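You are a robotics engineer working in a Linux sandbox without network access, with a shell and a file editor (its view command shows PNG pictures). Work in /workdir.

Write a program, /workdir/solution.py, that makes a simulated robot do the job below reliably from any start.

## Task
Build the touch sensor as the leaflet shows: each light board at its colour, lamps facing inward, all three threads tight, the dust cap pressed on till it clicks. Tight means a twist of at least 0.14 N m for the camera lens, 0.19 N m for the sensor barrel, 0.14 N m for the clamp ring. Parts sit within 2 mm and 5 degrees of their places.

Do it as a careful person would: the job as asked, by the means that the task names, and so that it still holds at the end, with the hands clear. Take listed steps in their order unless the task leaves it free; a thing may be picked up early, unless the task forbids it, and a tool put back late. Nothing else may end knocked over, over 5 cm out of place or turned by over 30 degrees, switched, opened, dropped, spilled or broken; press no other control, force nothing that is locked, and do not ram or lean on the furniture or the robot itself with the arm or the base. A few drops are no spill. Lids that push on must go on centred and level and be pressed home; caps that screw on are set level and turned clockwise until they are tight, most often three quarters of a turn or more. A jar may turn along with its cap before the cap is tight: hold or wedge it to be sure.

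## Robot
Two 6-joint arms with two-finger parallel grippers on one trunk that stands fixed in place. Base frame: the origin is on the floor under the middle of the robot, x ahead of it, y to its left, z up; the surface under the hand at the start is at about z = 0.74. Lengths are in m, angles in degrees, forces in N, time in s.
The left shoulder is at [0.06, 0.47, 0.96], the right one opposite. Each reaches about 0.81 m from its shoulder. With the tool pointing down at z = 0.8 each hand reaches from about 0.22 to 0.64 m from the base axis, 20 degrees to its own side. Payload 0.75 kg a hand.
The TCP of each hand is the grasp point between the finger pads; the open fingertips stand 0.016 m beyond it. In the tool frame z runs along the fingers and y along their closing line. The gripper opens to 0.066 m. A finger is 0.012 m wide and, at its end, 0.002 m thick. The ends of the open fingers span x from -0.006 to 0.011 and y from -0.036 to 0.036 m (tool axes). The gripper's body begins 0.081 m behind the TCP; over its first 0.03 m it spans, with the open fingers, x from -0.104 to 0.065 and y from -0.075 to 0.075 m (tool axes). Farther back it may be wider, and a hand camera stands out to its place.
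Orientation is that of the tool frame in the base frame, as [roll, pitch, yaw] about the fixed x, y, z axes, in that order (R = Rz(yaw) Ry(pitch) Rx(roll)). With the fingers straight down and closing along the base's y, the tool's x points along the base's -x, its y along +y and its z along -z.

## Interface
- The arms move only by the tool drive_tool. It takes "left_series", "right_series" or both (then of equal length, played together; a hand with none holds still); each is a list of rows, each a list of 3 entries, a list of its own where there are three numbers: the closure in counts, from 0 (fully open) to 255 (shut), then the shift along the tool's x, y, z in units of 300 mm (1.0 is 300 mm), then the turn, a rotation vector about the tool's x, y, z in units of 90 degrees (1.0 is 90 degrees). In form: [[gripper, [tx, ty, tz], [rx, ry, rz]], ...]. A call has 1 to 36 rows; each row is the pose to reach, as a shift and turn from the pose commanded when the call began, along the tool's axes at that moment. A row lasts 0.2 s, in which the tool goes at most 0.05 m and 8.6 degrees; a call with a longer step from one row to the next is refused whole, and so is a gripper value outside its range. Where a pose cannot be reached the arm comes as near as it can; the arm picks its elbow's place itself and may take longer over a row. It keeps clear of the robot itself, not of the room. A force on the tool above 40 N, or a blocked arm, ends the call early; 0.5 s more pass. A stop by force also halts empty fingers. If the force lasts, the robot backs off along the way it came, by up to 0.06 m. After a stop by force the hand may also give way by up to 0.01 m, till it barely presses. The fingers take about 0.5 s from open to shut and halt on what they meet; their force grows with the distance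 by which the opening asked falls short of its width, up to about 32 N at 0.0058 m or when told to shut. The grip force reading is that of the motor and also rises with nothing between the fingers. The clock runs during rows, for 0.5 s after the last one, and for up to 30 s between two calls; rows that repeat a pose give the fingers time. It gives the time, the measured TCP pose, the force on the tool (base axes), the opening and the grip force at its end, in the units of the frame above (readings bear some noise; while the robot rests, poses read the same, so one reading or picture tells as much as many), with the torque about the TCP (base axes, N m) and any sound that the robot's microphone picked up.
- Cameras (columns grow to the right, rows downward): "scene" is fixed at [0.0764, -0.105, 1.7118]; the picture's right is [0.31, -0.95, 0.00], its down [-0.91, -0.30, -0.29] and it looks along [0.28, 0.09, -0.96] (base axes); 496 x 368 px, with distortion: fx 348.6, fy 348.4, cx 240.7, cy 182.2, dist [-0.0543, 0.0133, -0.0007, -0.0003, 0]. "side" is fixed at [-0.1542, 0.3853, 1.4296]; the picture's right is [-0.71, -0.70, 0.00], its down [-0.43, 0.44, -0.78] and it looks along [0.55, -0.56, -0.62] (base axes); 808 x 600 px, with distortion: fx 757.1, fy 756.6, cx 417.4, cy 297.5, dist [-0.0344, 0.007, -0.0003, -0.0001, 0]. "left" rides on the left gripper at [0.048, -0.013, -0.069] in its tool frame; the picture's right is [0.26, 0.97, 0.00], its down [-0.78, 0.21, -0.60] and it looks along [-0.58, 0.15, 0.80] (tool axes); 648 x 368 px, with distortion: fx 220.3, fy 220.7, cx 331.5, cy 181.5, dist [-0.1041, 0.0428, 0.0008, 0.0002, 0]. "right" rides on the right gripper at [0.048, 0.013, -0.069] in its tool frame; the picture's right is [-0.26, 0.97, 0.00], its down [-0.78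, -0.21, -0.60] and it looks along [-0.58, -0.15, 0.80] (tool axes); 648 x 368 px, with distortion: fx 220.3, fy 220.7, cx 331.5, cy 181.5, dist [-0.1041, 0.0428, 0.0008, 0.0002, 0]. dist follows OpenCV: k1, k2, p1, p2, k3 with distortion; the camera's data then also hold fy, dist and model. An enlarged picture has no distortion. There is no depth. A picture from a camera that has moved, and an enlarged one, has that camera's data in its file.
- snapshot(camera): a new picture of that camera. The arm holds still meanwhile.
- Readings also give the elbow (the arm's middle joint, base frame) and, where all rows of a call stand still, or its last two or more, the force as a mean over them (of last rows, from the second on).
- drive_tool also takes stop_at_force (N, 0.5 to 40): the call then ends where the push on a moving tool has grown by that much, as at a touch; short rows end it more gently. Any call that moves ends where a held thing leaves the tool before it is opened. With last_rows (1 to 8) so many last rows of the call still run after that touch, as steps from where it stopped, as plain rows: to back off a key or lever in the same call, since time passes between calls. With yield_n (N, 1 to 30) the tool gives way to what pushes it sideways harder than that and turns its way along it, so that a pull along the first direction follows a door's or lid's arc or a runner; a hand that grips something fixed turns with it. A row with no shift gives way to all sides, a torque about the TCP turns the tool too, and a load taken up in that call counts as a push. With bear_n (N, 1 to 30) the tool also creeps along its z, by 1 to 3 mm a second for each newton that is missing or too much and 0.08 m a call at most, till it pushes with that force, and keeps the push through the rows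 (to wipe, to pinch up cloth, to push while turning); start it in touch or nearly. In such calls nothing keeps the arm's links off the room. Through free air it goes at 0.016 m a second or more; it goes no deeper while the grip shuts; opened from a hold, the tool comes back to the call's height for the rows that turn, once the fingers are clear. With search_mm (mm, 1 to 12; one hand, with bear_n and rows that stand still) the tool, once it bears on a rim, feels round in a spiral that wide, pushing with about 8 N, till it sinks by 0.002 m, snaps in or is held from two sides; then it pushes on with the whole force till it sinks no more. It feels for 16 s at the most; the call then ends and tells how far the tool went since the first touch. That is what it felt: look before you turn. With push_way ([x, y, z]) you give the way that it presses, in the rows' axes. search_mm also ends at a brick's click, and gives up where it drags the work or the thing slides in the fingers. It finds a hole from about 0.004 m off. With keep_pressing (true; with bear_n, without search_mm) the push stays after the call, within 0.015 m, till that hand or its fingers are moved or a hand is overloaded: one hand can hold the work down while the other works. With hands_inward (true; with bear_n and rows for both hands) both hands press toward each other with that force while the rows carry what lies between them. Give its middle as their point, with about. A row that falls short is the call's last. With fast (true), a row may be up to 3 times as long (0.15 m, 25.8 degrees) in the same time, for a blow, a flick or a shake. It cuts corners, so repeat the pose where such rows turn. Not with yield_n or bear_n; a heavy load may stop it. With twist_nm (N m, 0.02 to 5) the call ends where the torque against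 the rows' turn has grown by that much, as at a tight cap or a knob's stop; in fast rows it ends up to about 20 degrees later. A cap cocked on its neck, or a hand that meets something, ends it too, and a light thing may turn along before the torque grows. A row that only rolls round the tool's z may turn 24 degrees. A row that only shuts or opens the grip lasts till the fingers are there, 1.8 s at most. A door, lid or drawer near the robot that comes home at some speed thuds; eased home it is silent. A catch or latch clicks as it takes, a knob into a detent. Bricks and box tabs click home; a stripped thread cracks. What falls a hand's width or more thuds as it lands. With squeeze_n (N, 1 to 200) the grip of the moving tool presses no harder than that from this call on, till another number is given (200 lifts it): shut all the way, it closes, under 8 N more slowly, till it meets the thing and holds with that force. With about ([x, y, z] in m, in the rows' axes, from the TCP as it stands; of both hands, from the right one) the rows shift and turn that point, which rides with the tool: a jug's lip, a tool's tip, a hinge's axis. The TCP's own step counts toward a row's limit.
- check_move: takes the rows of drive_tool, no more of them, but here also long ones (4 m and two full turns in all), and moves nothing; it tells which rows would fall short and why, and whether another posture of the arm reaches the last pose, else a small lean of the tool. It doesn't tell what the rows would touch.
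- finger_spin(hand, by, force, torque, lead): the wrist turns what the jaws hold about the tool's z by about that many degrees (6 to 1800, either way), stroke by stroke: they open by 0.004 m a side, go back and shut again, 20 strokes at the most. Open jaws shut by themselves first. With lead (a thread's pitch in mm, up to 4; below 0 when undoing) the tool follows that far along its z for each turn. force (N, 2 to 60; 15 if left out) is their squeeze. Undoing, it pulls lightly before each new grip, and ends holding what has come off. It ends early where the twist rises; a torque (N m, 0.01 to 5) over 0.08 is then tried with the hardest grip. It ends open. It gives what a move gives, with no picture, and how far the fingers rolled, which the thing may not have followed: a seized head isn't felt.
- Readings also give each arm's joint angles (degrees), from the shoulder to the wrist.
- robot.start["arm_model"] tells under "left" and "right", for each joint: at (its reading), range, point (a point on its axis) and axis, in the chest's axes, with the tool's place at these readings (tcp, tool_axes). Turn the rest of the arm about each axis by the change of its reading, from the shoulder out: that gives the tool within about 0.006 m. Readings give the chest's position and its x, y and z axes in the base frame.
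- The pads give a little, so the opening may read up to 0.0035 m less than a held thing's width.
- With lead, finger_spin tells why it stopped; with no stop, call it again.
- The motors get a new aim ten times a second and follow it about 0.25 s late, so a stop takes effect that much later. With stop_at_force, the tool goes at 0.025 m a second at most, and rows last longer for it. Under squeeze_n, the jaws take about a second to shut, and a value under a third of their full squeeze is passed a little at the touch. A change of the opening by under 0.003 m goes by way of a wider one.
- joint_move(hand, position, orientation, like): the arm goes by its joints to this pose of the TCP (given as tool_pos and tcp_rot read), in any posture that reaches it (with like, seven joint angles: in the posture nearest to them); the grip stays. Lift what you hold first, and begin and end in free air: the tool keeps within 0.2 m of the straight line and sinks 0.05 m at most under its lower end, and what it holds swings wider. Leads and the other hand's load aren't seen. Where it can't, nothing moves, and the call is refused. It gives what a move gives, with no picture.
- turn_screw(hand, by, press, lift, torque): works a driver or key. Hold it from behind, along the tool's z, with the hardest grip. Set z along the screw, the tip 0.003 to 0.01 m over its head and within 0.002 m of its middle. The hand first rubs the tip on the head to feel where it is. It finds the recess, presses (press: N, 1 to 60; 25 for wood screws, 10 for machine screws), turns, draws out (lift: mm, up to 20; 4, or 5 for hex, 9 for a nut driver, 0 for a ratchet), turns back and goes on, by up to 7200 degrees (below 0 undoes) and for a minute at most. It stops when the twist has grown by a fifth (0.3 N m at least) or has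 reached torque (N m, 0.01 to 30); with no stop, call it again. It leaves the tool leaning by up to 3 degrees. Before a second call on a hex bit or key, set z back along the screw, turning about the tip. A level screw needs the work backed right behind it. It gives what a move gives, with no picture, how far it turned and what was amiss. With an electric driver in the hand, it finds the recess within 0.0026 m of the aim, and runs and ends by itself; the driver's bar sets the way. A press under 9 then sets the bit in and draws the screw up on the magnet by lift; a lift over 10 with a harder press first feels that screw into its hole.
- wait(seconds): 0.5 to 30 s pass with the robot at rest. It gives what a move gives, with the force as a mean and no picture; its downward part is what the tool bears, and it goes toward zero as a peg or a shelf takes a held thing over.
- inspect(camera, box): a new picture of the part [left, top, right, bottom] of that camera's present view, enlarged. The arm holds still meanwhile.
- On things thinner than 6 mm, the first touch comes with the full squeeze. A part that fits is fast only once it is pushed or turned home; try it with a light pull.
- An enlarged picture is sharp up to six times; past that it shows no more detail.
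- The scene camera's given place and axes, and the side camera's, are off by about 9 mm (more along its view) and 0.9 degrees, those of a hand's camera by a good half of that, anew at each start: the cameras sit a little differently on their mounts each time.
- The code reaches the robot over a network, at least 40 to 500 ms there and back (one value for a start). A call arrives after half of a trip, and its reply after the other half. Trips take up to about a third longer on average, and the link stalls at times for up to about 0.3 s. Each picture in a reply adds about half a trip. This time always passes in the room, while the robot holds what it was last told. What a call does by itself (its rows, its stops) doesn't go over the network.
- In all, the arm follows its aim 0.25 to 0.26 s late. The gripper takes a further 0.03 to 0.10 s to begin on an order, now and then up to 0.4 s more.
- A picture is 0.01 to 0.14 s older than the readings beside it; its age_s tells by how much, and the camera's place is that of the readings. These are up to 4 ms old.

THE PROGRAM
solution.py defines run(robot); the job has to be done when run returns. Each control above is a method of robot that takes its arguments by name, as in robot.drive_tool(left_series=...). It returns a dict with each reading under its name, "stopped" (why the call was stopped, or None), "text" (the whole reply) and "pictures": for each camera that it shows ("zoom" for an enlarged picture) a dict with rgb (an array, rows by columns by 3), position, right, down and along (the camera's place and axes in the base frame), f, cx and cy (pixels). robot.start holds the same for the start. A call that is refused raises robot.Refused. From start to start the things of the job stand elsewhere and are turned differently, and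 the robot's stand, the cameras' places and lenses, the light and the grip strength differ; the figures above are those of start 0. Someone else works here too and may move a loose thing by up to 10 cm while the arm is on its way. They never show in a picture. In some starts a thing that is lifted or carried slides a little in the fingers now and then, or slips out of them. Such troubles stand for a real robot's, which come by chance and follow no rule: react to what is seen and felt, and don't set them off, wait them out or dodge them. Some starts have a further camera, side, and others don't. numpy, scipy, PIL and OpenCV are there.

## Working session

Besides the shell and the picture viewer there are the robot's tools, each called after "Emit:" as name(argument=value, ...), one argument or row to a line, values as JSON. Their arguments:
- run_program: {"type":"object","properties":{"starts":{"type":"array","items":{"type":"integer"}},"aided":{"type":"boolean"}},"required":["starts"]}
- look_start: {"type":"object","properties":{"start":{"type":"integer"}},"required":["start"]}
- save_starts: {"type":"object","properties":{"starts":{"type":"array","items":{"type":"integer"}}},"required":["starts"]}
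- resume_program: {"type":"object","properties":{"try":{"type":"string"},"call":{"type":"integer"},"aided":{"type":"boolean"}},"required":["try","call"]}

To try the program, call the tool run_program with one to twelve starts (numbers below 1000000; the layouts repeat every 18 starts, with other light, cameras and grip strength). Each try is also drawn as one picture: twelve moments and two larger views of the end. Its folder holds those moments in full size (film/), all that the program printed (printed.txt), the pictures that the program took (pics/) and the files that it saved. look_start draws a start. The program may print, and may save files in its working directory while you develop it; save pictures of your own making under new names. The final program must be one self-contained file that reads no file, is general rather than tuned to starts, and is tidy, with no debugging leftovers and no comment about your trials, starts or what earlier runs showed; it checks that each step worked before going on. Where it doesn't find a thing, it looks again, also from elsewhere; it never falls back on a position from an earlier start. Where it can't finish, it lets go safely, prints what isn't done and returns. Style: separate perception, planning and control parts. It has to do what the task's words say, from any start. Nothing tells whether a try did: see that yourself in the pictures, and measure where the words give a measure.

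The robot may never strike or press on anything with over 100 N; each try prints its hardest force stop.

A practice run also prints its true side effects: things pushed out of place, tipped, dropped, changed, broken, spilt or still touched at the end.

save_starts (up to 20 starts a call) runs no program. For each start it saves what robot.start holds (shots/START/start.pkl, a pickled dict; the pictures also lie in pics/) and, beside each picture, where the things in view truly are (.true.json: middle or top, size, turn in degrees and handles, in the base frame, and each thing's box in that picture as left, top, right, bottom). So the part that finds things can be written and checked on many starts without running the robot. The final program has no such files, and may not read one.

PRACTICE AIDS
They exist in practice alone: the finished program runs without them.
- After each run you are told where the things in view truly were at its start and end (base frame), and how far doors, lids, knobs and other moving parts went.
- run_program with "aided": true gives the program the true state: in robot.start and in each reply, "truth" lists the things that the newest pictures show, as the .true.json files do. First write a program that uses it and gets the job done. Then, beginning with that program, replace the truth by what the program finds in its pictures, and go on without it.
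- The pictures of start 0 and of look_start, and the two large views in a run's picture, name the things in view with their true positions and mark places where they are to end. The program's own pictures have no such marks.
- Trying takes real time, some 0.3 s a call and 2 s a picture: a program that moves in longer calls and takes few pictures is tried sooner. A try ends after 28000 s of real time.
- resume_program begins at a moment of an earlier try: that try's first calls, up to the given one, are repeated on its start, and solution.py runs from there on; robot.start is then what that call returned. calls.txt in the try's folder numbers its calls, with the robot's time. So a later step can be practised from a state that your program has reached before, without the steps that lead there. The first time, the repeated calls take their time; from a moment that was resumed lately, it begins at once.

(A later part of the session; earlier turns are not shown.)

```bash
cd /workdir; ls; wc -l src/* dev/*.py; cat src/head.py src/a_geometry.py
```

```text
dev
pics
runs
shots
solution.py
src
start0
v
  125 src/a_geometry.py
  120 src/b_shapes.py
   79 src/b_shapes2.py
  162 src/c_vision.py
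  165 src/d_kinematics.py
   85 src/e_parts.py
  119 src/h_planning.py
    7 src/head.py
  188 src/k_control.py
    6 dev/build.py
   48 dev/bundle.py
    9 dev/crops.py
   88 dev/fit0.py
   56 dev/fitparts.py
    8 dev/jplot.py
   11 dev/lags.py
   81 dev/lib.py
    6 dev/load.py
   11 dev/mont.py
   14 dev/noise.py
   13 dev/noise2.py
   10 dev/over.py
   19 dev/plot.py
   18 dev/replay.py
   29 dev/spy.py
   38 dev/vote.py
    8 dev/x_1.py
   19 dev/x_2.py
   39 dev/x_cal.py
   16 dev/x_ctl.py
   90 dev/x_phys.py
   28 dev/x_sysid.py
   21 dev/x_views.py
    1 dev/x_w.py
 1737 total
import itertools
from dataclasses import dataclass

import cv2
import numpy as np
from scipy.spatial import ConvexHull
from scipy.spatial.transform import Rotation
# ======================================================================
# Geometry
# ======================================================================
MM = 0.001
DEG = np.pi / 180
UP = np.array([0.0, 0.0, 1.0])


def rotation(vector):
    """Rotation matrix of a rotation vector."""
    return cv2.Rodrigues(np.asarray(vector, float))[0]


def rotation_vector(matrix):
    return Rotation.from_matrix(matrix).as_rotvec()


def frame(position=(0, 0, 0), axes=None):
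    """A 4 x 4 pose."""
    pose = np.eye(4)
    pose[:3, 3] = position
    if axes is not None:
        pose[:3, :3] = axes
    return pose


def yawed(angle, position=(0, 0, 0)):
    return frame(position, rotation(UP * angle))


def inverse(pose):
    axes = pose[:3, :3].T
    return frame(-axes @ pose[:3, 3], axes)


def apply(pose, points):
    return np.asarray(points) @ pose[:3, :3].T + pose[:3, 3]


def shifted(pose, shift):
    """The pose moved along the outer frame's axes."""
    return frame(pose[:3, 3] + shift, pose[:3, :3])


def nudged(pose, step):
    """The pose after a shift and a turn about its origin, both in the outer frame's axes."""
    return frame(pose[:3, 3] + step[:3], rotation(step[3:]) @ pose[:3, :3])


def difference(pose, origin):
    """The step that nudges origin into pose."""
    return np.r_[pose[:3, 3] - origin[:3, 3], rotation_vector(pose[:3, :3] @ origin[:3, :3].T)]


def norm(vector):
    return float(np.linalg.norm(vector))


def unit(vector):
    return np.asarray(vector, float) / max(norm(vector), 1e-12)


def wrapped(angle, period=2 * np.pi):
    return (angle + period / 2) % period - period / 2


def heading(vector):
    return float(np.arctan2(vector[1], vector[0]))


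def level(angle):
    return np.array([np.cos(angle), np.sin(angle), 0.0])


def tilt_of(pose):
    return float(np.arccos(np.clip(pose[2, 2], -1, 1)))


def turn_between(a, b):
    """The shortest rotation vector that takes direction a to direction b."""
    axis = np.cross(a, b)
    return unit(axis) * np.arctan2(norm(axis), np.dot(a, b))


def leaning(azimuth, lean):
    """Tool axes with a level closing line and the fingers leaning out toward the azimuth."""
    out = level(azimuth)
    z = out * np.sin(lean) - UP * np.cos(lean)
    x = -out * np.cos(lean) - UP * np.sin(lean)
    return np.c_[x, np.cross(z, x), z]


def spread(shift, turn, axes=np.eye(3)):
    """Covariance of a pose from its standard deviations along and about the given axes."""
    both = np.kron(np.eye(2), axes)
    return both @ np.diag(np.r_[np.ones(3) * shift, np.ones(3) * turn] ** 2) @ both.T


def between(a, b, share):
    """The pose that lies that share of the way from a to b."""
    return nudged(a, difference(b, a) * share)


@dataclass
class Estimate:
    """A pose and the covariance of the step that would nudge it to the truth."""
    pose: np.ndarray
    covariance: np.ndarray

    def within(self, outer):
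        """The same estimate after a change of frame."""
        both = np.kron(np.eye(2), outer[:3, :3])
        return Estimate(outer @ self.pose, both @ self.covariance @ both.T)

    def loosened(self, shift, turn):
        return Estimate(self.pose, self.covariance + spread(shift, turn))

    @property
    def position(self):
        return self.pose[:3, 3]

    @property
    def doubt(self):
        """The largest standard deviation of the position."""
        return float(np.sqrt(np.linalg.eigvalsh(self.covariance[:3, :3])[-1]))
```

```bash
cd /workdir; cat src/b_shapes.py src/b_shapes2.py
```

```text
# ======================================================================
# Perception: shapes (all sizes in mm; a shape's origin is the middle of its foot)
# ======================================================================
def line(a, b, count):
    """Edge samples (point, direction) along a segment."""
    a, b = np.array(a, float), np.array(b, float)
    along = (np.arange(count)[:, None] + 1) / (count + 1)
    return np.c_[(a + (b - a) * along) * MM, np.tile(unit(b - a), (count, 1))]


def circle(radius, z, count, centre=(0, 0)):
    a = np.arange(count) * 2 * np.pi / count
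    points = np.c_[centre[0] + radius * np.cos(a), centre[1] + radius * np.sin(a), z + 0 * a]
    return np.c_[points * MM, -np.sin(a), np.cos(a), 0 * a]


def outline(corners, counts):
    ends = zip(corners, corners[1:] + corners[:1])
    return np.vstack([line(a, b, counts[i % len(counts)]) for i, (a, b) in enumerate(ends)])


def rectangle(x, deep, wide, z, counts, yaw=0.0):
    """A level rectangle with its middle x out from the axis, toward the yaw."""
    corners = [(x + i * deep / 2, j * wide / 2, z) for i, j in ((-1, -1), (1, -1), (1, 1), (-1, 1))]
    edges, turn = outline(corners, counts), rotation(UP * yaw).T
    return np.c_[edges[:, :3] @ turn, edges[:, 3:] @ turn]


def wall(radius, low, high, count):
    """Profile samples (radius, z, outward normal) of a cylinder, for its outline."""
    return np.array([(radius * MM, z * MM, 1, 0) for z in np.linspace(low, high, count)])


def rounding(radius, low, inward, rise, count):
    """Profile samples of a quarter ellipse that leads in from a wall's top."""
    a = np.linspace(5, 85, count) * DEG
    normals = np.c_[np.cos(a) / inward, np.sin(a) / rise]
    normals /= np.linalg.norm(normals, axis=1, keepdims=True)
    return np.c_[(radius - inward * (1 - np.cos(a))) * MM, (low + rise * np.sin(a)) * MM, normals]


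def uprights(deep, wide, low, high, count):
    corners = itertools.product((-deep / 2, deep / 2), (-wide / 2, wide / 2))
    return np.vstack([line((x, y, low), (x, y, high), count) for x, y in corners])


def prism(radius, low, high, centre=(0, 0), sides=24):
    """A convex solid as rows (normal, distance) of its faces."""
    a = np.arange(sides) * 2 * np.pi / sides
    normals = np.r_[np.c_[np.cos(a), np.sin(a), 0 * a], [UP, -UP]]
    reach = radius * np.cos(np.pi / sides) + normals[:sides, :2] @ np.array(centre)
    return np.c_[normals, np.r_[reach, high, -low] * MM]


def block(low, high):
    return np.c_[np.r_[np.eye(3), -np.eye(3)], np.r_[high, -np.array(low)] * MM]


def hull(points):
    faces = ConvexHull(points).equations * [1, 1, 1, -1]
    return np.unique(faces.round(7), axis=0)


def tube(inner, outer, low, high, sides=12):
    """Convex solids that together fill a ring."""
    a = np.arange(sides + 1) * 2 * np.pi / sides
    radii = inner / np.cos(np.pi / sides), outer
    return [hull([(level(b) * r + UP * z) * MM for r in radii for b in a[i:i + 2] for z in (low, high)])
            for i in range(sides)]


def placed(solids, pose):
    """The solids, given in the pose's frame, in the outer frame."""
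    moved = []
    for faces in solids:
        normals = faces[:, :3] @ pose[:3, :3].T
        moved.append(np.c_[normals, faces[:, 3] + normals @ pose[:3, 3]])
    return moved


def hidden(points, solids, margin=-0.2 * MM):
    """Which points (camera frame) lie behind or in one of the solids, grown by the margin."""
    covered = np.zeros(len(points), bool)
    for faces in solids:
        rate = points @ faces[:, :3].T
        room = faces[:, 3] + margin
        with np.errstate(divide="ignore", invalid="ignore"):
            crossing = room / rate
        enters = np.where(rate < 0, crossing, 0).max(axis=1)
        leaves = np.where(rate > 0, crossing, 1).min(axis=1)
        covered |= np.maximum(enters, 0) < np.minimum(leaves, 1)
    return covered


class Shape:
    """What a rigid thing shows: edges, outlines of round walls, solids and spots of colour."""

    def __init__(self, edges, solids, profile=(), spots=None):
        self.edges = np.vstack(edges)
        self.solids = solids
        self.profile = np.vstack(profile) if len(profile) else np.zeros((0, 4))
        self.spots = spots or {}

    def seen_edges(self, pose, blockers=()):
        """Edge samples that the camera can see, in the shape's frame; pose is in the camera's."""
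        eye = inverse(pose)[:3, 3]
        r, z, out, up = self.profile.T
        cosine = (out * r + up * (z - eye[2])) / np.maximum(out * norm(eye[:2]), 1e-9)
        samples = [self.edges]
        for side in (-1, 1):
            a = heading(eye) + side * np.arccos(np.clip(cosine, -1, 1))
            points = np.c_[r * np.cos(a), r * np.sin(a), z]
            normals = np.c_[out * np.cos(a), out * np.sin(a), up]
            along = np.cross(normals, points - eye)
            along /= np.linalg.norm(along, axis=1, keepdims=True) + 1e-12
            samples.append(np.c_[points, along][np.abs(cosine) < 1])
        samples = np.vstack(samples)
        points = apply(pose, samples[:, :3])
        covered = hidden(points, placed(self.solids, pose)) | hidden(points, blockers, 0.4 * MM)
        return samples[~covered & (points[:, 2] > 0.015)]


SLOT_RADIUS = 17.5
SLOT_YAWS = {"red": 0.0, "green": 120 * DEG, "blue": -120 * DEG}
BOSS_TOP = 25.7


def base_shape():
    edges = [rectangle(0, 95.5, 102.8, 7.5, (16, 16)), rectangle(-41, 9, 62, 8, (3, 12)),
             circle(28.1, 15.9, 30), circle(24.35, BOSS_TOP, 48), rectangle(0, 19.2, 19.2, BOSS_TOP, (7, 7))]
    solids = [prism(24.35, 0, BOSS_TOP), prism(28.1, 0, 15.9)]
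    for yaw in SLOT_YAWS.values():
        edges += [rectangle(34.55, 9.15, 16.2, 8, (6, 9), yaw),
                  rectangle(SLOT_RADIUS, 3.9, 17.1, BOSS_TOP, (2, 7), yaw),
                  rectangle(21.3, 3.75, 12.2, BOSS_TOP + 0.15, (2, 5), yaw)]
    for screw in itertools.product((-40, 40), (-44, 44)):
        edges.append(circle(3.87, 10.9, 10, screw))
        solids.append(prism(3.87, 0, 10.9, screw, 8))
    return Shape(edges, solids)


def rack_shape():
    edges = [rectangle(0, 39.7, 135.2, z, (8, 24)) for z in (0, 15.65)]
    edges += [circle(2.7, 16.7, 8, (11.9, y)) for y in (-24, 24)]
    return Shape(edges, [block((-19.8, -67.5, 0), (19.8, 67.5, 15.6))])


def module_shape():
    edges = [rectangle(0, 17.8, 17.8, 17.84, (8, 8)), uprights(17.7, 17.7, 6.5, 17, 6),
             circle(3.7, 22.1, 12), rectangle(0, 3.72, 3.72, 22.3, (3, 3))]
    edges += [rectangle(0, 17.88, 17.88, z, (6, 6)) for z in (1.46, 4.02, 5.71)]
    return Shape(edges, [block((-8.75, -8.75, 0), (8.75, 8.75, 17.7)), prism(4.5, 0, 20.8), prism(3.6, 0, 21.9)])


def board_shape():
    edges = [rectangle(0, 3.06, 15.93, z, (3, 10)) for z in (0, 29)] + [uprights(3.06, 15.93, 0, 29, 14)]
    solids = [block((-1.45, -7.9, 0), (1.45, 7.9, 28.9))]
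    for y in (-4.95, 0, 4.95):
        a, b = y - 1.68, y + 1.68
        edges += [outline([(-2.69, a, 21.07), (-2.69, b, 21.07), (-2.69, b, 24.95), (-2.69, a, 24.95)], (2,)),
                  line((-1.53, a, 24.95), (-1.53, b, 24.95), 2)]
        solids.append(block((-2.6, a + 0.1, 21.17), (0, b - 0.1, 24.85)))
    return Shape(edges, solids)


BASE, RACK, MODULE, BOARD = base_shape(), rack_shape(), module_shape(), board_shape()
LENS = Shape([circle(7.46, 11.77, 36), circle(5.03, 12.03, 24), circle(8.0, 0, 24)],
             [prism(7.7, 0.3, 9), prism(7.3, 0.3, 11.6)], [wall(8.26, 2, 8, 7)])
DIFFUSER = Shape([circle(12.68, 12.04, 40), circle(8.72, 11.22, 30), circle(9.53, 12.04, 20),
                  circle(12.99, 0.48, 30), circle(8.73, 0.8, 20)],
                 tube(9.6, 12.6, 0.2, 11.8) + tube(8.8, 10, 1, 11), [wall(12.99, 1.5, 10.5, 6)])
BARREL = Shape([circle(25.61, 42, 48), circle(24.16, 42, 36), circle(23.36, 41.16, 40), circle(20.51, 35.53, 36),
                circle(28.11, 36.05, 36), circle(28.42, 0.5, 40)],
               tube(25, 28.2, 0.5, 35.5) + tube(23.6, 25.5, 30, 41) + tube(20.6, 25, 33, 35.4), [wall(28.42, 3, 30, 12)])
WINDOW = Shape([circle(22.96, 11.18, 48), circle(22.15, 11.98, 32), circle(22.96, 0.75, 32), circle(22.2, 0, 32)],
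               [], [wall(22.96, 2, 10, 4)])
DOME = Shape([circle(22.51, 2.97, 48), circle(22.6, 0.3, 36), circle(18.03, 2.97, 24)],
             [prism(22.2, 0.3, 2.9), prism(17.7, 0, 9.7), prism(14.9, 0, 15)],
             [wall(18.03, 4, 9.7, 3), rounding(18.03, 9.67, 11.81, 8.47, 22)])
CLAMP = Shape([circle(28.92, 17.97, 56), circle(18.57, 16.69, 36), circle(19.79, 17.97, 30), circle(29.1, 0.1, 40)],
              tube(26.5, 28.7, 0.3, 17.8) + tube(18.8, 27, 8, 16.6), [wall(29.58, 2, 14, 7)])
CAP = Shape([circle(21.63, 17.17, 56), circle(21.7, 0.3, 40)], [prism(21.3, 0.3, 17.1)], [wall(21.76, 2, 14, 7)])


def finger_corners(width, side, back):
    """The corners of a finger's cross-section, that far behind its tip, in the hand's frame."""
    inner = width / MM / 2 - 0.07 + 0.101 * back
    outer = inner + 1.79 + 0.344 * back
    wide, narrow = 4.95 + 0.365 * back, 4.95 + 0.192 * back
    return [(x, side * y, -back) for x, y in ((-wide, inner), (wide, inner), (narrow, outer), (-narrow, outer))]


def finger_shape(width):
    edges, solids = [], []
    for side in (1, -1):
        tip, root = finger_corners(width, side, 0), finger_corners(width, side, 40)
        edges += [line(tip[0], tip[1], 6), line(tip[1], tip[2], 2), line(tip[0], root[0], 25), line(tip[2], root[2], 25)]
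        solids.append(hull(np.array(tip + finger_corners(width, side, 55)) * MM))
    return Shape(edges, solids)
```

```bash
cd /workdir; cat src/c_vision.py src/d_kinematics.py
```

```text
# ======================================================================
# Perception: fitting shapes to pictures
# ======================================================================
class View:
    """A picture without distortion."""

    def __init__(self, picture):
        self.rgb = cv2.GaussianBlur(picture["rgb"].astype(np.float32), (0, 0), 0.7)
        self.focal = picture["f"]
        self.centre = np.array([picture["cx"], picture["cy"]])
        self.size = np.array(self.rgb.shape[1::-1])
        self.pose = camera_pose(picture)
        detail = self.rgb - cv2.GaussianBlur(self.rgb, (0, 0), 2.0)
        self.grain = max(0.5, 1.5 * float(np.median(np.linalg.norm(detail, axis=2))))

    def pixels(self, points):
        return self.centre + self.focal * points[..., :2] / np.maximum(points[..., 2:], 1e-3)

    def holds(self, pixels, margin=2):
        return ((pixels > margin) & (pixels < self.size - 1 - margin)).all(axis=-1)

    def normals(self, points, directions):
        """Unit normals, in the picture, of edges through the points."""
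        along = self.pixels(points + directions * 1e-5) - self.pixels(points)
        along /= np.linalg.norm(along, axis=-1, keepdims=True) + 1e-12
        return np.stack([along[..., 1], -along[..., 0]], axis=-1)

    def edge_field(self, blur):
        """Per pixel, the edge's doubled angle as a vector, of length near 1 on a clear edge."""
        smooth = cv2.GaussianBlur(self.rgb, (0, 0), 0.5 + blur / 2)
        dx, dy = (cv2.Sobel(smooth, cv2.CV_32F, *order, scale=1 / 8) for order in ((1, 0), (0, 1)))
        xx, yy, xy = (dx * dx).sum(axis=2), (dy * dy).sum(axis=2), (dx * dy).sum(axis=2)
        floor = (1.5 + self.grain) ** 2 / (1 + blur / 2) ** 2
        return np.dstack([xx - yy, 2 * xy]) / (xx + yy + floor)[..., None]

    def edge_candidates(self, pixels, normals, reach, keep=4):
        """Offsets along the normals and strengths (0 to 1) of the clearest edges within reach."""
        offsets = np.arange(-reach - 1.5, reach + 1.51, 0.5)
        along = normals[:, ::-1] * [1, -1]
        across = pixels[:, None] + offsets[None, :, None] * normals[:, None]
        profile = sum(sample(self.rgb, across + k * along[:, None], cv2.INTER_CUBIC)
                      for k in (-2, 0, 2)) / 3
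        slope = np.linalg.norm(profile[:, 2:] - profile[:, :-2], axis=2)
        before, here, after = slope[:, :-2], slope[:, 1:-1], slope[:, 2:]
        clear = np.where((here >= before) & (here > after), np.maximum(here - 1.2 * self.grain, 0), 0)
        where = offsets[2:-2] + 0.25 * (before - after) / np.minimum(before - 2 * here + after, -1e-6)
        best = np.argsort(-clear, axis=1)[:, :keep]
        clear = np.take_along_axis(clear, best, axis=1)
        where = np.where(clear > 0, np.take_along_axis(where, best, axis=1), 0)
        share = np.sqrt(clear / (clear[:, :1] + 1e-6))
        return where, share * clear / (clear + 1.5 + self.grain)


def camera_pose(picture):
    axes = np.c_[picture["right"], picture["down"], picture["along"]]
    return frame(picture["position"], Rotation.from_matrix(axes).as_matrix())


def sample(image, pixels, how=cv2.INTER_LINEAR):
    """The image's values at a two-dimensional array of pixels."""
    return cv2.remap(image, np.ascontiguousarray(pixels, np.float32), None, how)


@dataclass
class Fit(Estimate):
    """A shape's pose in a camera's frame; support is the share of its edges that were found."""
    support: float
    count: int


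def refine(view, shape, guess, covariance, blockers=(), reaches=(6, 3, 2), start=None):
    """Pull the shape's edges onto those of the picture, held back by the guess's covariance."""
    pose = guess if start is None else start
    belief = information = np.linalg.inv(covariance)
    for reach in reaches:
        edges = shape.seen_edges(pose, blockers)
        points = apply(pose, edges[:, :3])
        inside = view.holds(view.pixels(points), reach + 3)
        if inside.sum() < 12:
            return Fit(guess, covariance, 0.0, 0)
        points, edges = points[inside], edges[inside]
        normals = view.normals(points, edges[:, 3:] @ pose[:3, :3].T)
        where, strength = view.edge_candidates(view.pixels(points), normals, reach)
        push = np.c_[normals, -(normals * points[:, :2]).sum(axis=1) / points[:, 2]]
        push *= view.focal / points[:, 2:]
        jacobian = np.c_[push, np.cross(points - pose[:3, 3], push)]
        strayed, step = difference(pose, guess), np.zeros(6)
        for width in np.geomspace(reach * 0.6, max(0.6, reach * 0.25), 6):
            miss = where - (jacobian @ step)[:, None]
            weight = strength * np.exp(-0.5 * (miss / width) ** 2)
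            total = weight.sum(axis=1)
            target = (weight * where).sum(axis=1) / (total + 1e-9)
            trust = total / (total + 0.2) / max(1.0, width) ** 2
            information = belief + jacobian.T @ (jacobian * trust[:, None])
            step = np.linalg.solve(information, jacobian.T @ (trust * target) - belief @ strayed)
        pose = nudged(pose, step)
    found = (np.minimum(2 * strength, 1) * np.exp(-0.5 * (miss / 0.7) ** 2)).max(axis=1)
    return Fit(pose, np.linalg.inv(information), float(found.mean()), len(found))


def best_shifts(view, shape, pose, shifts, field, blockers=()):
    """How well the shape's edges agree with the picture's for each shift of the pose."""
    edges = shape.seen_edges(pose, blockers)
    edges = edges[::max(1, len(edges) // 120)]
    if len(edges) < 8:
        return np.zeros(len(shifts))
    points = apply(pose, edges[:, :3])
    nx, ny = view.normals(points, edges[:, 3:] @ pose[:3, :3].T).T
    doubled = np.c_[nx * nx - ny * ny, 2 * nx * ny]
    scores = [(sample(field, view.pixels(points[None] + some[:, None])) * doubled).sum(axis=2).mean(axis=1)
              for some in np.array_split(shifts, 1 + len(shifts) // 4000)]
    return np.concatenate(scores)


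def search(view, shape, guess, covariance, blockers=(), turns=(np.zeros(3),), tries=4):
    """Fits of the shape, best first, from a search over the shifts that the covariance allows."""
    ray = unit(guess[:3, 3])
    pixel = guess[2, 3] / view.focal
    sideways = unit(np.cross(ray, [0, 1, 0]))
    axes = np.c_[sideways, np.cross(ray, sideways), ray]
    local = axes.T @ covariance[:3, :3] @ axes
    extent = 2.5 * np.sqrt(np.diag(local)[:2])
    stride = max(1.5 * pixel, extent.max() / 30)
    grid = np.stack(np.meshgrid(*(np.arange(-int(e / stride), int(e / stride) + 1) * stride
                                  for e in extent)), axis=-1).reshape(-1, 2)
    flat = np.linalg.inv(local[:2, :2])
    grid = grid[((grid @ flat) * grid).sum(axis=1) < 2.6 ** 2]
    slope = flat @ local[:2, 2]
    depth = np.sqrt(max(local[2, 2] - slope @ local[:2, 2], 0))
    levels = min(3, int(2 * depth / (0.03 * guess[2, 3])))
    shifts = np.vstack([np.c_[grid, grid @ slope + d]
                        for d in np.arange(-levels, levels + 1) * 2 * depth / max(levels, 1)]) @ axes.T
    field = view.edge_field(stride / pixel)
    starts = []
    for turn in turns:
        pose = nudged(guess, np.r_[0, 0, 0, turn])
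        scores = best_shifts(view, shape, pose, shifts, field, blockers)
        for _ in range(tries):
            best = int(scores.argmax())
            starts.append((scores[best], shifted(pose, shifts[best])))
            scores[np.linalg.norm(shifts - shifts[best], axis=1) < 4 * stride] = -2
    starts.sort(key=lambda start: -start[0])
    reach = int(np.clip(2 * stride / pixel, 5, 10))
    fits = [refine(view, shape, guess, covariance, blockers, (reach, reach, 4, 3, 2), pose)
            for _, pose in starts[:tries]]
    return sorted(fits, key=lambda fit: -fit.support * min(1.0, fit.count / 40))


def enlarged(robot, camera, centre=None, radius=None):
    """A picture that just holds a ball, given in the camera's frame, or else the whole view."""
    lens = robot.start["pictures"][camera]
    size = np.array(lens["rgb"].shape[1::-1], float)
    middle, half = size / 2, size / 2
    if centre is not None:
        flat = centre[:2] / max(centre[2], 1e-3)
        square = min(flat @ flat, 2.5)
        bend = 1 + lens["dist"][0] * square + lens["dist"][1] * square ** 2 if "dist" in lens else 1
        height = lens["f"] * radius / max(centre[2], radius) * np.sqrt(1 + square)
        half = size * np.clip(height / size[1], 1 / 12, 1 / 2)
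        middle = np.clip(np.array([lens["cx"], lens["cy"]]) + lens["f"] * bend * flat, half, size - half)
    box = np.r_[np.floor(middle - half), np.ceil(middle + half)].clip(0, np.tile(size, 2))
    return View(robot.inspect(camera=camera, box=box.astype(int).tolist())["pictures"]["zoom"])
# ======================================================================
# Kinematics
# ======================================================================
JOINTS = [0, 1, 3, 4, 5, 6]
WRIST_LENGTH = 0.2


def read_pose(reading, side):
    axes = Rotation.from_euler("xyz", reading[side + "_tcp_rot"], degrees=True).as_matrix()
    return frame(reading[side + "_tool_pos"], axes)


class Chain:
    """One arm as its motors know it, in the robot's base frame."""

    def __init__(self, start, side):
        model, chest = start["arm_model"][side], np.array(start["chest position"])
        self.side = side
        self.rest = np.array(model["at"])[JOINTS] * DEG
        self.limits = np.array(model["range"])[JOINTS] * DEG
        self.axes = np.array([unit(axis) for axis in np.array(model["axis"])[JOINTS]])
        self.points = np.array(model["point"])[JOINTS] + chest
        self.tool = frame(model["tcp"] + chest, Rotation.from_matrix(np.transpose(model["tool_axes"])).as_matrix())
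        self.shoulder = self.points[1]
        self.links = [norm(self.points[2] - self.points[1]), norm(self.points[4] - self.points[2])]
        probes = self.bends(np.array([self.pose(self.rest + step) for step in np.r_[np.zeros((1, 6)), np.eye(6) * DEG]]))
        self.rest_bends, self.senses = probes[0], np.sign(wrapped(np.diag(probes[1:] - probes[0])))

    def motion(self, angles):
        """The tool's pose and how its shift and turn follow each joint."""
        turn, shift = np.eye(3), np.zeros(3)
        axes, points = np.empty((6, 3)), np.empty((6, 3))
        for i, change in enumerate(angles - self.rest):
            axes[i], points[i] = turn @ self.axes[i], turn @ self.points[i] + shift
            turn = turn @ rotation(self.axes[i] * change)
            shift = points[i] - turn @ self.points[i]
        pose = frame(shift, turn) @ self.tool
        return pose, np.r_[np.cross(axes, pose[:3, 3] - points).T, axes.T]

    def pose(self, angles):
        return self.motion(angles)[0]

    def bends(self, tools):
        """Waist, shoulder, elbow and wrist angles for many poses, from the arm's triangle."""
        wrist = tools[:, :3, 3] - WRIST_LENGTH * tools[:, :3, 2] - self.shoulder
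        upper, fore = self.links
        reach = np.linalg.norm(wrist, axis=1)
        waist = np.arctan2(wrist[:, 1], wrist[:, 0])
        raised = np.arccos(np.clip((upper ** 2 + reach ** 2 - fore ** 2) / (2 * upper * reach), -1, 1))
        dip = -np.arcsin(wrist[:, 2] / reach) - raised
        elbow = np.arccos(np.clip((reach ** 2 - upper ** 2 - fore ** 2) / (2 * upper * fore), -1, 1))
        forearm = Rotation.from_euler("ZY", np.c_[waist, dip + elbow]).as_matrix()
        local = forearm.transpose(0, 2, 1) @ tools[:, :3, :3]
        return np.c_[waist, dip, elbow, np.arctan2(local[:, 1, 2], -local[:, 2, 2]),
                     np.arccos(np.clip(local[:, 0, 2], -1, 1)), np.arctan2(local[:, 0, 1], -local[:, 0, 0])]

    def postures(self, tools):
        """Joint angles for many poses; the elbow is straight for those out of reach."""
        return wrapped(self.rest + self.senses * (self.bends(tools) - self.rest_bends))

    def solve(self, pose, near):
        """Joint angles for the pose, found from nearby ones."""
        angles = np.array(near, float)
        for _ in range(30):
            here, jacobian = self.motion(angles)
            miss = difference(pose, here)
            if np.abs(miss).max() < 1e-6:
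                break
            step = np.linalg.solve(jacobian.T @ jacobian + 1e-7 * np.eye(6), jacobian.T @ miss)
            angles += step * min(1.0, 0.4 / np.abs(step).max())
        return angles

    def measured(self, reading):
        """Joint angles from the rounded joint readings and the rounded pose together."""
        angles = np.array(reading[self.side + "_joint angles"])[JOINTS] * DEG
        here, jacobian = self.motion(angles)
        weight = 1 / np.r_[[0.06 * MM] * 3, [0.035 * DEG] * 3]
        system = np.r_[jacobian * weight[:, None], np.eye(6) / (0.035 * DEG)]
        miss = np.r_[difference(read_pose(reading, self.side), here) * weight, np.zeros(6)]
        return angles + np.linalg.lstsq(system, miss, rcond=None)[0]


FINGERTIPS = frame((3.4 * MM, 0, 16.3 * MM))
ERROR_SIZES = np.r_[np.array([0.7, 0.7, 0.7, 2, 2, 2]) * DEG,
                    np.array([20, 20, 8]) * MM, np.array([0.6, 0.6, 1.5]) * DEG,
                    np.array([5, 5, 5]) * MM, np.array([0.6, 0.6, 0.6]) * DEG]


class ArmModel:
    """Where an arm's hand and camera truly are, in the frame of the sensor's base.

    The hand's frame has the tool's axes and its origin between the fingertips. The errors are the
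    joints' zero points, the arm's stand and the camera's mount; they are learnt from pictures.
    """

    def __init__(self, chain, start, robot_pose):
        self.chain = chain
        self.robot_pose = robot_pose
        self.given_mount = inverse(chain.pose(chain.measured(start))) @ camera_pose(start["pictures"][chain.side])
        self.errors = np.zeros(18)
        self.covariance = np.diag(ERROR_SIZES ** 2)
        self.sightings = []

    def stand(self, errors):
        return frame(errors[6:9], rotation(errors[9:12])) @ self.robot_pose

    def hand(self, angles, errors=None):
        errors = self.errors if errors is None else errors
        return self.stand(errors) @ self.chain.pose(angles + errors[:6]) @ FINGERTIPS

    def mount(self, errors=None):
        """The camera's pose in the hand's frame."""
        errors = self.errors if errors is None else errors
        return nudged(inverse(FINGERTIPS) @ self.given_mount, errors[12:])

    def camera(self, angles, errors=None):
        return self.hand(angles, errors) @ self.mount(errors)

    @property
    def shoulder(self):
        return apply(self.stand(self.errors), self.chain.shoulder)

    def solve(self, pose, near):
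        """The joint readings at which the hand has the pose."""
        tool = inverse(self.stand(self.errors)) @ pose @ inverse(FINGERTIPS)
        return self.chain.solve(tool, near + self.errors[:6]) - self.errors[:6]

    def postures(self, poses):
        tools = inverse(self.stand(self.errors)) @ poses @ inverse(FINGERTIPS)
        return self.chain.postures(tools) - self.errors[:6]

    def angles_at(self, view, near):
        return self.chain.solve(view.pose @ inverse(self.given_mount), near)

    def in_camera(self, angles, errors):
        """The base's frame as the camera has it at these angles; without angles, the hand's frame."""
        return inverse(self.mount(errors) if angles is None else self.camera(angles, errors))

    def linearised(self, angles, pose):
        here = self.in_camera(angles, self.errors) @ pose
        columns = [difference(self.in_camera(angles, self.errors + step) @ pose, here) / 1e-5
                   for step in 1e-5 * np.eye(18)]
        return here, np.transpose(columns)

    def expected(self, angles, estimate):
        """An estimate as the camera would have it, with the model's own doubt added."""
        _, jacobian = self.linearised(angles, estimate.pose)
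        seen = estimate.within(self.in_camera(angles, self.errors))
        return Estimate(seen.pose, seen.covariance + jacobian @ self.covariance @ jacobian.T)

    def learn(self, angles, fit):
        """Take in a fit of the base at these angles or, without angles, one of the fingers."""
        weight = np.linalg.inv(2 * fit.covariance + spread(0.12 * MM, 0.04 * DEG))
        self.sightings.append((angles, fit.pose, weight))
        for _ in range(3 if len(self.sightings) < 8 else 1):
            information = np.diag(ERROR_SIZES ** -2)
            pull = -information @ self.errors
            for at, seen, weight in self.sightings:
                here, jacobian = self.linearised(at, np.eye(4))
                miss = difference(seen, here)
                trust = 1.0 if len(self.sightings) < 8 else 1 / (1 + miss @ weight @ miss / 40)
                information += trust * jacobian.T @ weight @ jacobian
                pull += trust * jacobian.T @ weight @ miss
            self.covariance = np.linalg.inv(information)
            self.errors = self.errors + self.covariance @ pull
```

```bash
cd /workdir; cat src/e_parts.py src/h_planning.py
```

```text
# ======================================================================
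# The parts and their places
# ======================================================================
@dataclass
class Block:
    """An upright box with rounded corners that reaches from the table to its top."""
    pose: np.ndarray
    half: tuple
    radius: float
    top: float

    def distance(self, points):
        flat = np.abs((points[..., :2] - self.pose[:2, 3]) @ self.pose[:2, :2]) - self.half
        beside = np.linalg.norm(np.maximum(flat, 0), axis=-1) + np.minimum(flat.max(axis=-1), 0) - self.radius
        above = points[..., 2] - self.pose[2, 3] - self.top
        return np.hypot(np.maximum(beside, 0), np.maximum(above, 0)) + np.minimum(np.maximum(beside, above), 0)


@dataclass
class Hold:
    """A way to hold a part: the fingers' azimuth, their opening and the height of their lowest corner."""
    azimuth: float
    width: float
    low: float

    def grip(self, lean):
        """The hand's pose in the part's frame."""
        return frame(UP * (self.low + 5 * MM * abs(np.sin(lean))), leaning(self.azimuth, lean))


@dataclass(eq=False)
class Part:
    """A part: how it looks, the room it takes (mm), how it is held and where it belongs."""
    name: str
    shape: Shape
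    bulk: list
    holds: list
    seat: np.ndarray
    mouth: float
    sides: int = 0
    torque: float = 0.0

    def blocks(self, pose):
        return [Block(pose, np.array(half) * MM, radius * MM, top * MM) for *half, radius, top in self.bulk]

    @property
    def height(self):
        return max(top for *_, top in self.bulk) * MM

    @property
    def radius(self):
        return max(np.hypot(x, y) + radius for x, y, radius, _ in self.bulk) * MM

    def turns(self, pose):
        """The poses in which the part looks the same as in this one."""
        count = self.sides or 36
        return np.array([pose @ yawed(2 * np.pi * i / count) for i in range(count)])


def round_part(name, shape, bulk, width, low, seat, mouth, torque=0.0):
    return Part(name, shape, [(0, 0, *step) for step in bulk], [Hold(0, width * MM, low * MM)],
                frame(UP * seat * MM), mouth * MM, torque=torque)


def board_part(colour):
    holds = [Hold(a * DEG, width * MM, low * MM) for a, width, low in
             ((0, 16, 18), (180, 16, 18), (90, 3, 21), (-90, 3, 21))]
    seat = yawed(SLOT_YAWS[colour]) @ frame(np.array([SLOT_RADIUS, 0, 16]) * MM)
    return Part(colour + " light board", BOARD, [(1.6, 8, 0, 29)], holds, seat, BOSS_TOP * MM, sides=1)


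PARTS = [
    Part("camera module", MODULE, [(8.9, 8.9, 0, 17.7), (0, 0, 4.7, 22.1)], [Hold(0, 17.8 * MM, 11 * MM)],
         frame(UP * 17.8 * MM), BOSS_TOP * MM, sides=4),
    round_part("camera lens", LENS, [(8.2, 12)], 16.2, 4, 35.6, 39.9, 0.14),
    round_part("diffuser ring", DIFFUSER, [(13, 11.7)], 26, 3, 35.6, 47.7),
    *(board_part(colour) for colour in SLOT_YAWS),
    round_part("sensor barrel", BARREL, [(28.5, 35.7), (26, 41.6)], 57, 18, 15.9, 47.7, 0.19),
    round_part("clear window", WINDOW, [(23, 11.5)], 46, 5, 50.3, 56.7),
    round_part("gel dome", DOME, [(22.4, 3.1), (17.9, 14), (13, 18.6)], 35.8, 4, 61.8, 61.8),
    round_part("clamp ring", CLAMP, [(29.6, 17.3)], 59, 5, 51, 80, 0.14),
    round_part("dust cap", CAP, [(22, 17.6)], 44, 6, 68, 80),
]
BASE_BLOCKS = [Block(np.eye(4), np.array([48, 51.5]) * MM, 0, 10.9 * MM), Block(np.eye(4), (0, 0), 28.1 * MM, 15.9 * MM),
               Block(np.eye(4), (0, 0), 25 * MM, BOSS_TOP * MM)]
# ======================================================================
# Planning
# ======================================================================
LEANS = np.arange(-45, 51, 5) * DEG
FINGER_GAP = 5 * MM
TRAVEL_HEIGHT = 0.11
NO_WAY = 1e3


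def hand_balls(width, camera_side):
    """Rows (centre, radius, wanted clearance) of balls that cover the hand."""
    balls = []
    for side, back in itertools.product((1, -1), (0, 4, 9, 16, 26, 40, 58)):
        corners = np.array(finger_corners(width, side, back))
        points = [*corners, corners[:2].mean(axis=0), corners[2:].mean(axis=0)]
        balls += [(*point, 0, 2.5 + back / 10) for point in points]
    balls += [(x, y, -112, 16, 12) for x in (-12, 5) for y in (-60, -30, 0, 30, 60)]
    balls += [(x, side * (width / MM / 2 + 14), -82, 16, 10) for x in (-16, 10) for side in (1, -1)]
    balls += [(52, 13 * camera_side, -99, 14, 12), (-88, -14, -128, 24, 12), (-88, 14, -128, 24, 12),
              (-50, 0, -135, 22, 12), (0, 0, -145, 42, 15), (0, 0, -200, 42, 15)]
    return np.array(balls) * MM


def opening_for(width):
    return min(width + 2 * FINGER_GAP, FULL_OPENING)


def shortfall(value, least, enough):
    """A cost that is nil where the value is enough, 1 at the least allowed and prohibitive below."""
    return np.maximum((enough - value) / (enough - least), 0) ** 2 + NO_WAY * (value < least)


class Reach:
    """Judges poses of one hand among obstacles."""

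    def __init__(self, model, obstacles):
        self.model = model
        self.obstacles = obstacles

    def strain(self, angles):
        """The cost of coming near a joint's end, a straight elbow or a straight wrist."""
        chain = self.model.chain
        room = np.minimum(angles - chain.limits[:, 0], chain.limits[:, 1] - angles) / DEG
        elbow = (angles[:, 2] - chain.rest[2] + chain.rest_bends[2]) / DEG
        return (shortfall(room, np.array([3, 1, 3, 25, 3, 5]), np.array([10, 5, 10, 90, 15, 15])).sum(axis=1)
                + 2 * shortfall(elbow, 30, 52) + 2 * shortfall(angles[:, 4] / DEG, 14, 40))

    def clearance(self, points):
        near = np.reshape(points, (-1, 3))
        low, high = near.min(axis=0), near.max(axis=0)
        clear = points[..., 2]
        for obstacle in self.obstacles:
            if obstacle.distance((low + high) / 2) < norm(high - low) / 2 + 0.06:
                clear = np.minimum(clear, obstacle.distance(points))
        return clear

    def crowding(self, poses, width):
        balls = hand_balls(width, np.sign(self.model.mount()[1, 3]))
        points = np.einsum("nij,mj->nmi", poses[:, :3, :3], balls[:, :3]) + poses[:, None, :3, 3]
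        return 3 * shortfall((self.clearance(points) - balls[:, 3]) / balls[:, 4], 0.15, 1).max(axis=1)

    def cost(self, poses, width):
        poses = np.reshape(poses, (-1, 4, 4))
        cost = self.strain(self.model.postures(poses))
        possible = cost < NO_WAY
        if possible.any():
            cost[possible] += self.crowding(poses[possible], width)
        return cost

    def raised(self, pose, height):
        """The pose at that height, drawn in toward the shoulder till the elbow is well bent."""
        pose = shifted(pose, UP * max(height - pose[2, 3], 0))
        wrist = apply(pose @ inverse(FINGERTIPS), -UP * WRIST_LENGTH) - self.model.shoulder
        spare = norm(wrist[:2]) - np.sqrt(max((0.91 * sum(self.model.chain.links)) ** 2 - wrist[2] ** 2, 0.01))
        return shifted(pose, -max(spare, 0) * level(heading(wrist)))

    def route(self, start, goal, width, hanging):
        """Joint angles that lead up from a pose, across and down to the goal."""
        for height in TRAVEL_HEIGHT + hanging + np.arange(8) * 0.025:
            ends = self.model.postures(np.array([start, self.raised(start, height), self.raised(goal, height), goal]))
            path = np.linspace(ends[1], ends[2], 12)
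            poses = np.array([shifted(self.model.hand(angles), -UP * (hanging + 0.012)) for angles in path])
            if self.crowding(poses, width).max() == 0:
                break
        return ends


@dataclass
class Transfer:
    """How one hand is to take a part and put it down."""
    side: str
    hold: Hold
    grip: np.ndarray
    pick: np.ndarray
    place: np.ndarray
    cost: float


def stroke_costs(costs, span):
    """For each turn of a round part, the worst cost over a clockwise stroke of that many steps."""
    return np.max([np.roll(costs, step) for step in range(span + 1)], axis=0)


def best_transfer(reaches, part, start, goal):
    """The cheapest way to take the part from one pose to another with one hand."""
    best = None
    for (side, reach), hold, lean in itertools.product(reaches.items(), part.holds, LEANS):
        grip, width = hold.grip(lean), opening_for(hold.width)
        picks, places = part.turns(start) @ grip, part.turns(goal) @ grip
        at_pick, at_place = reach.cost(picks, width), reach.cost(places, width)
        if part.torque:
            at_place = stroke_costs(at_place, 7)
        if not part.sides:
            at_place = at_place + 0.1 * np.abs(reach.model.postures(places)[:, 3])
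            at_pick = at_pick + 0.1 * np.abs(reach.model.postures(picks)[:, 3])
        cost = at_pick.min() + at_place.min() + (lean / (45 * DEG)) ** 2 + 0.5 * (lean < 0)
        if best is None or cost < best.cost:
            best = Transfer(side, hold, grip, picks[at_pick.argmin()], places[at_place.argmin()], cost)
    return best
```

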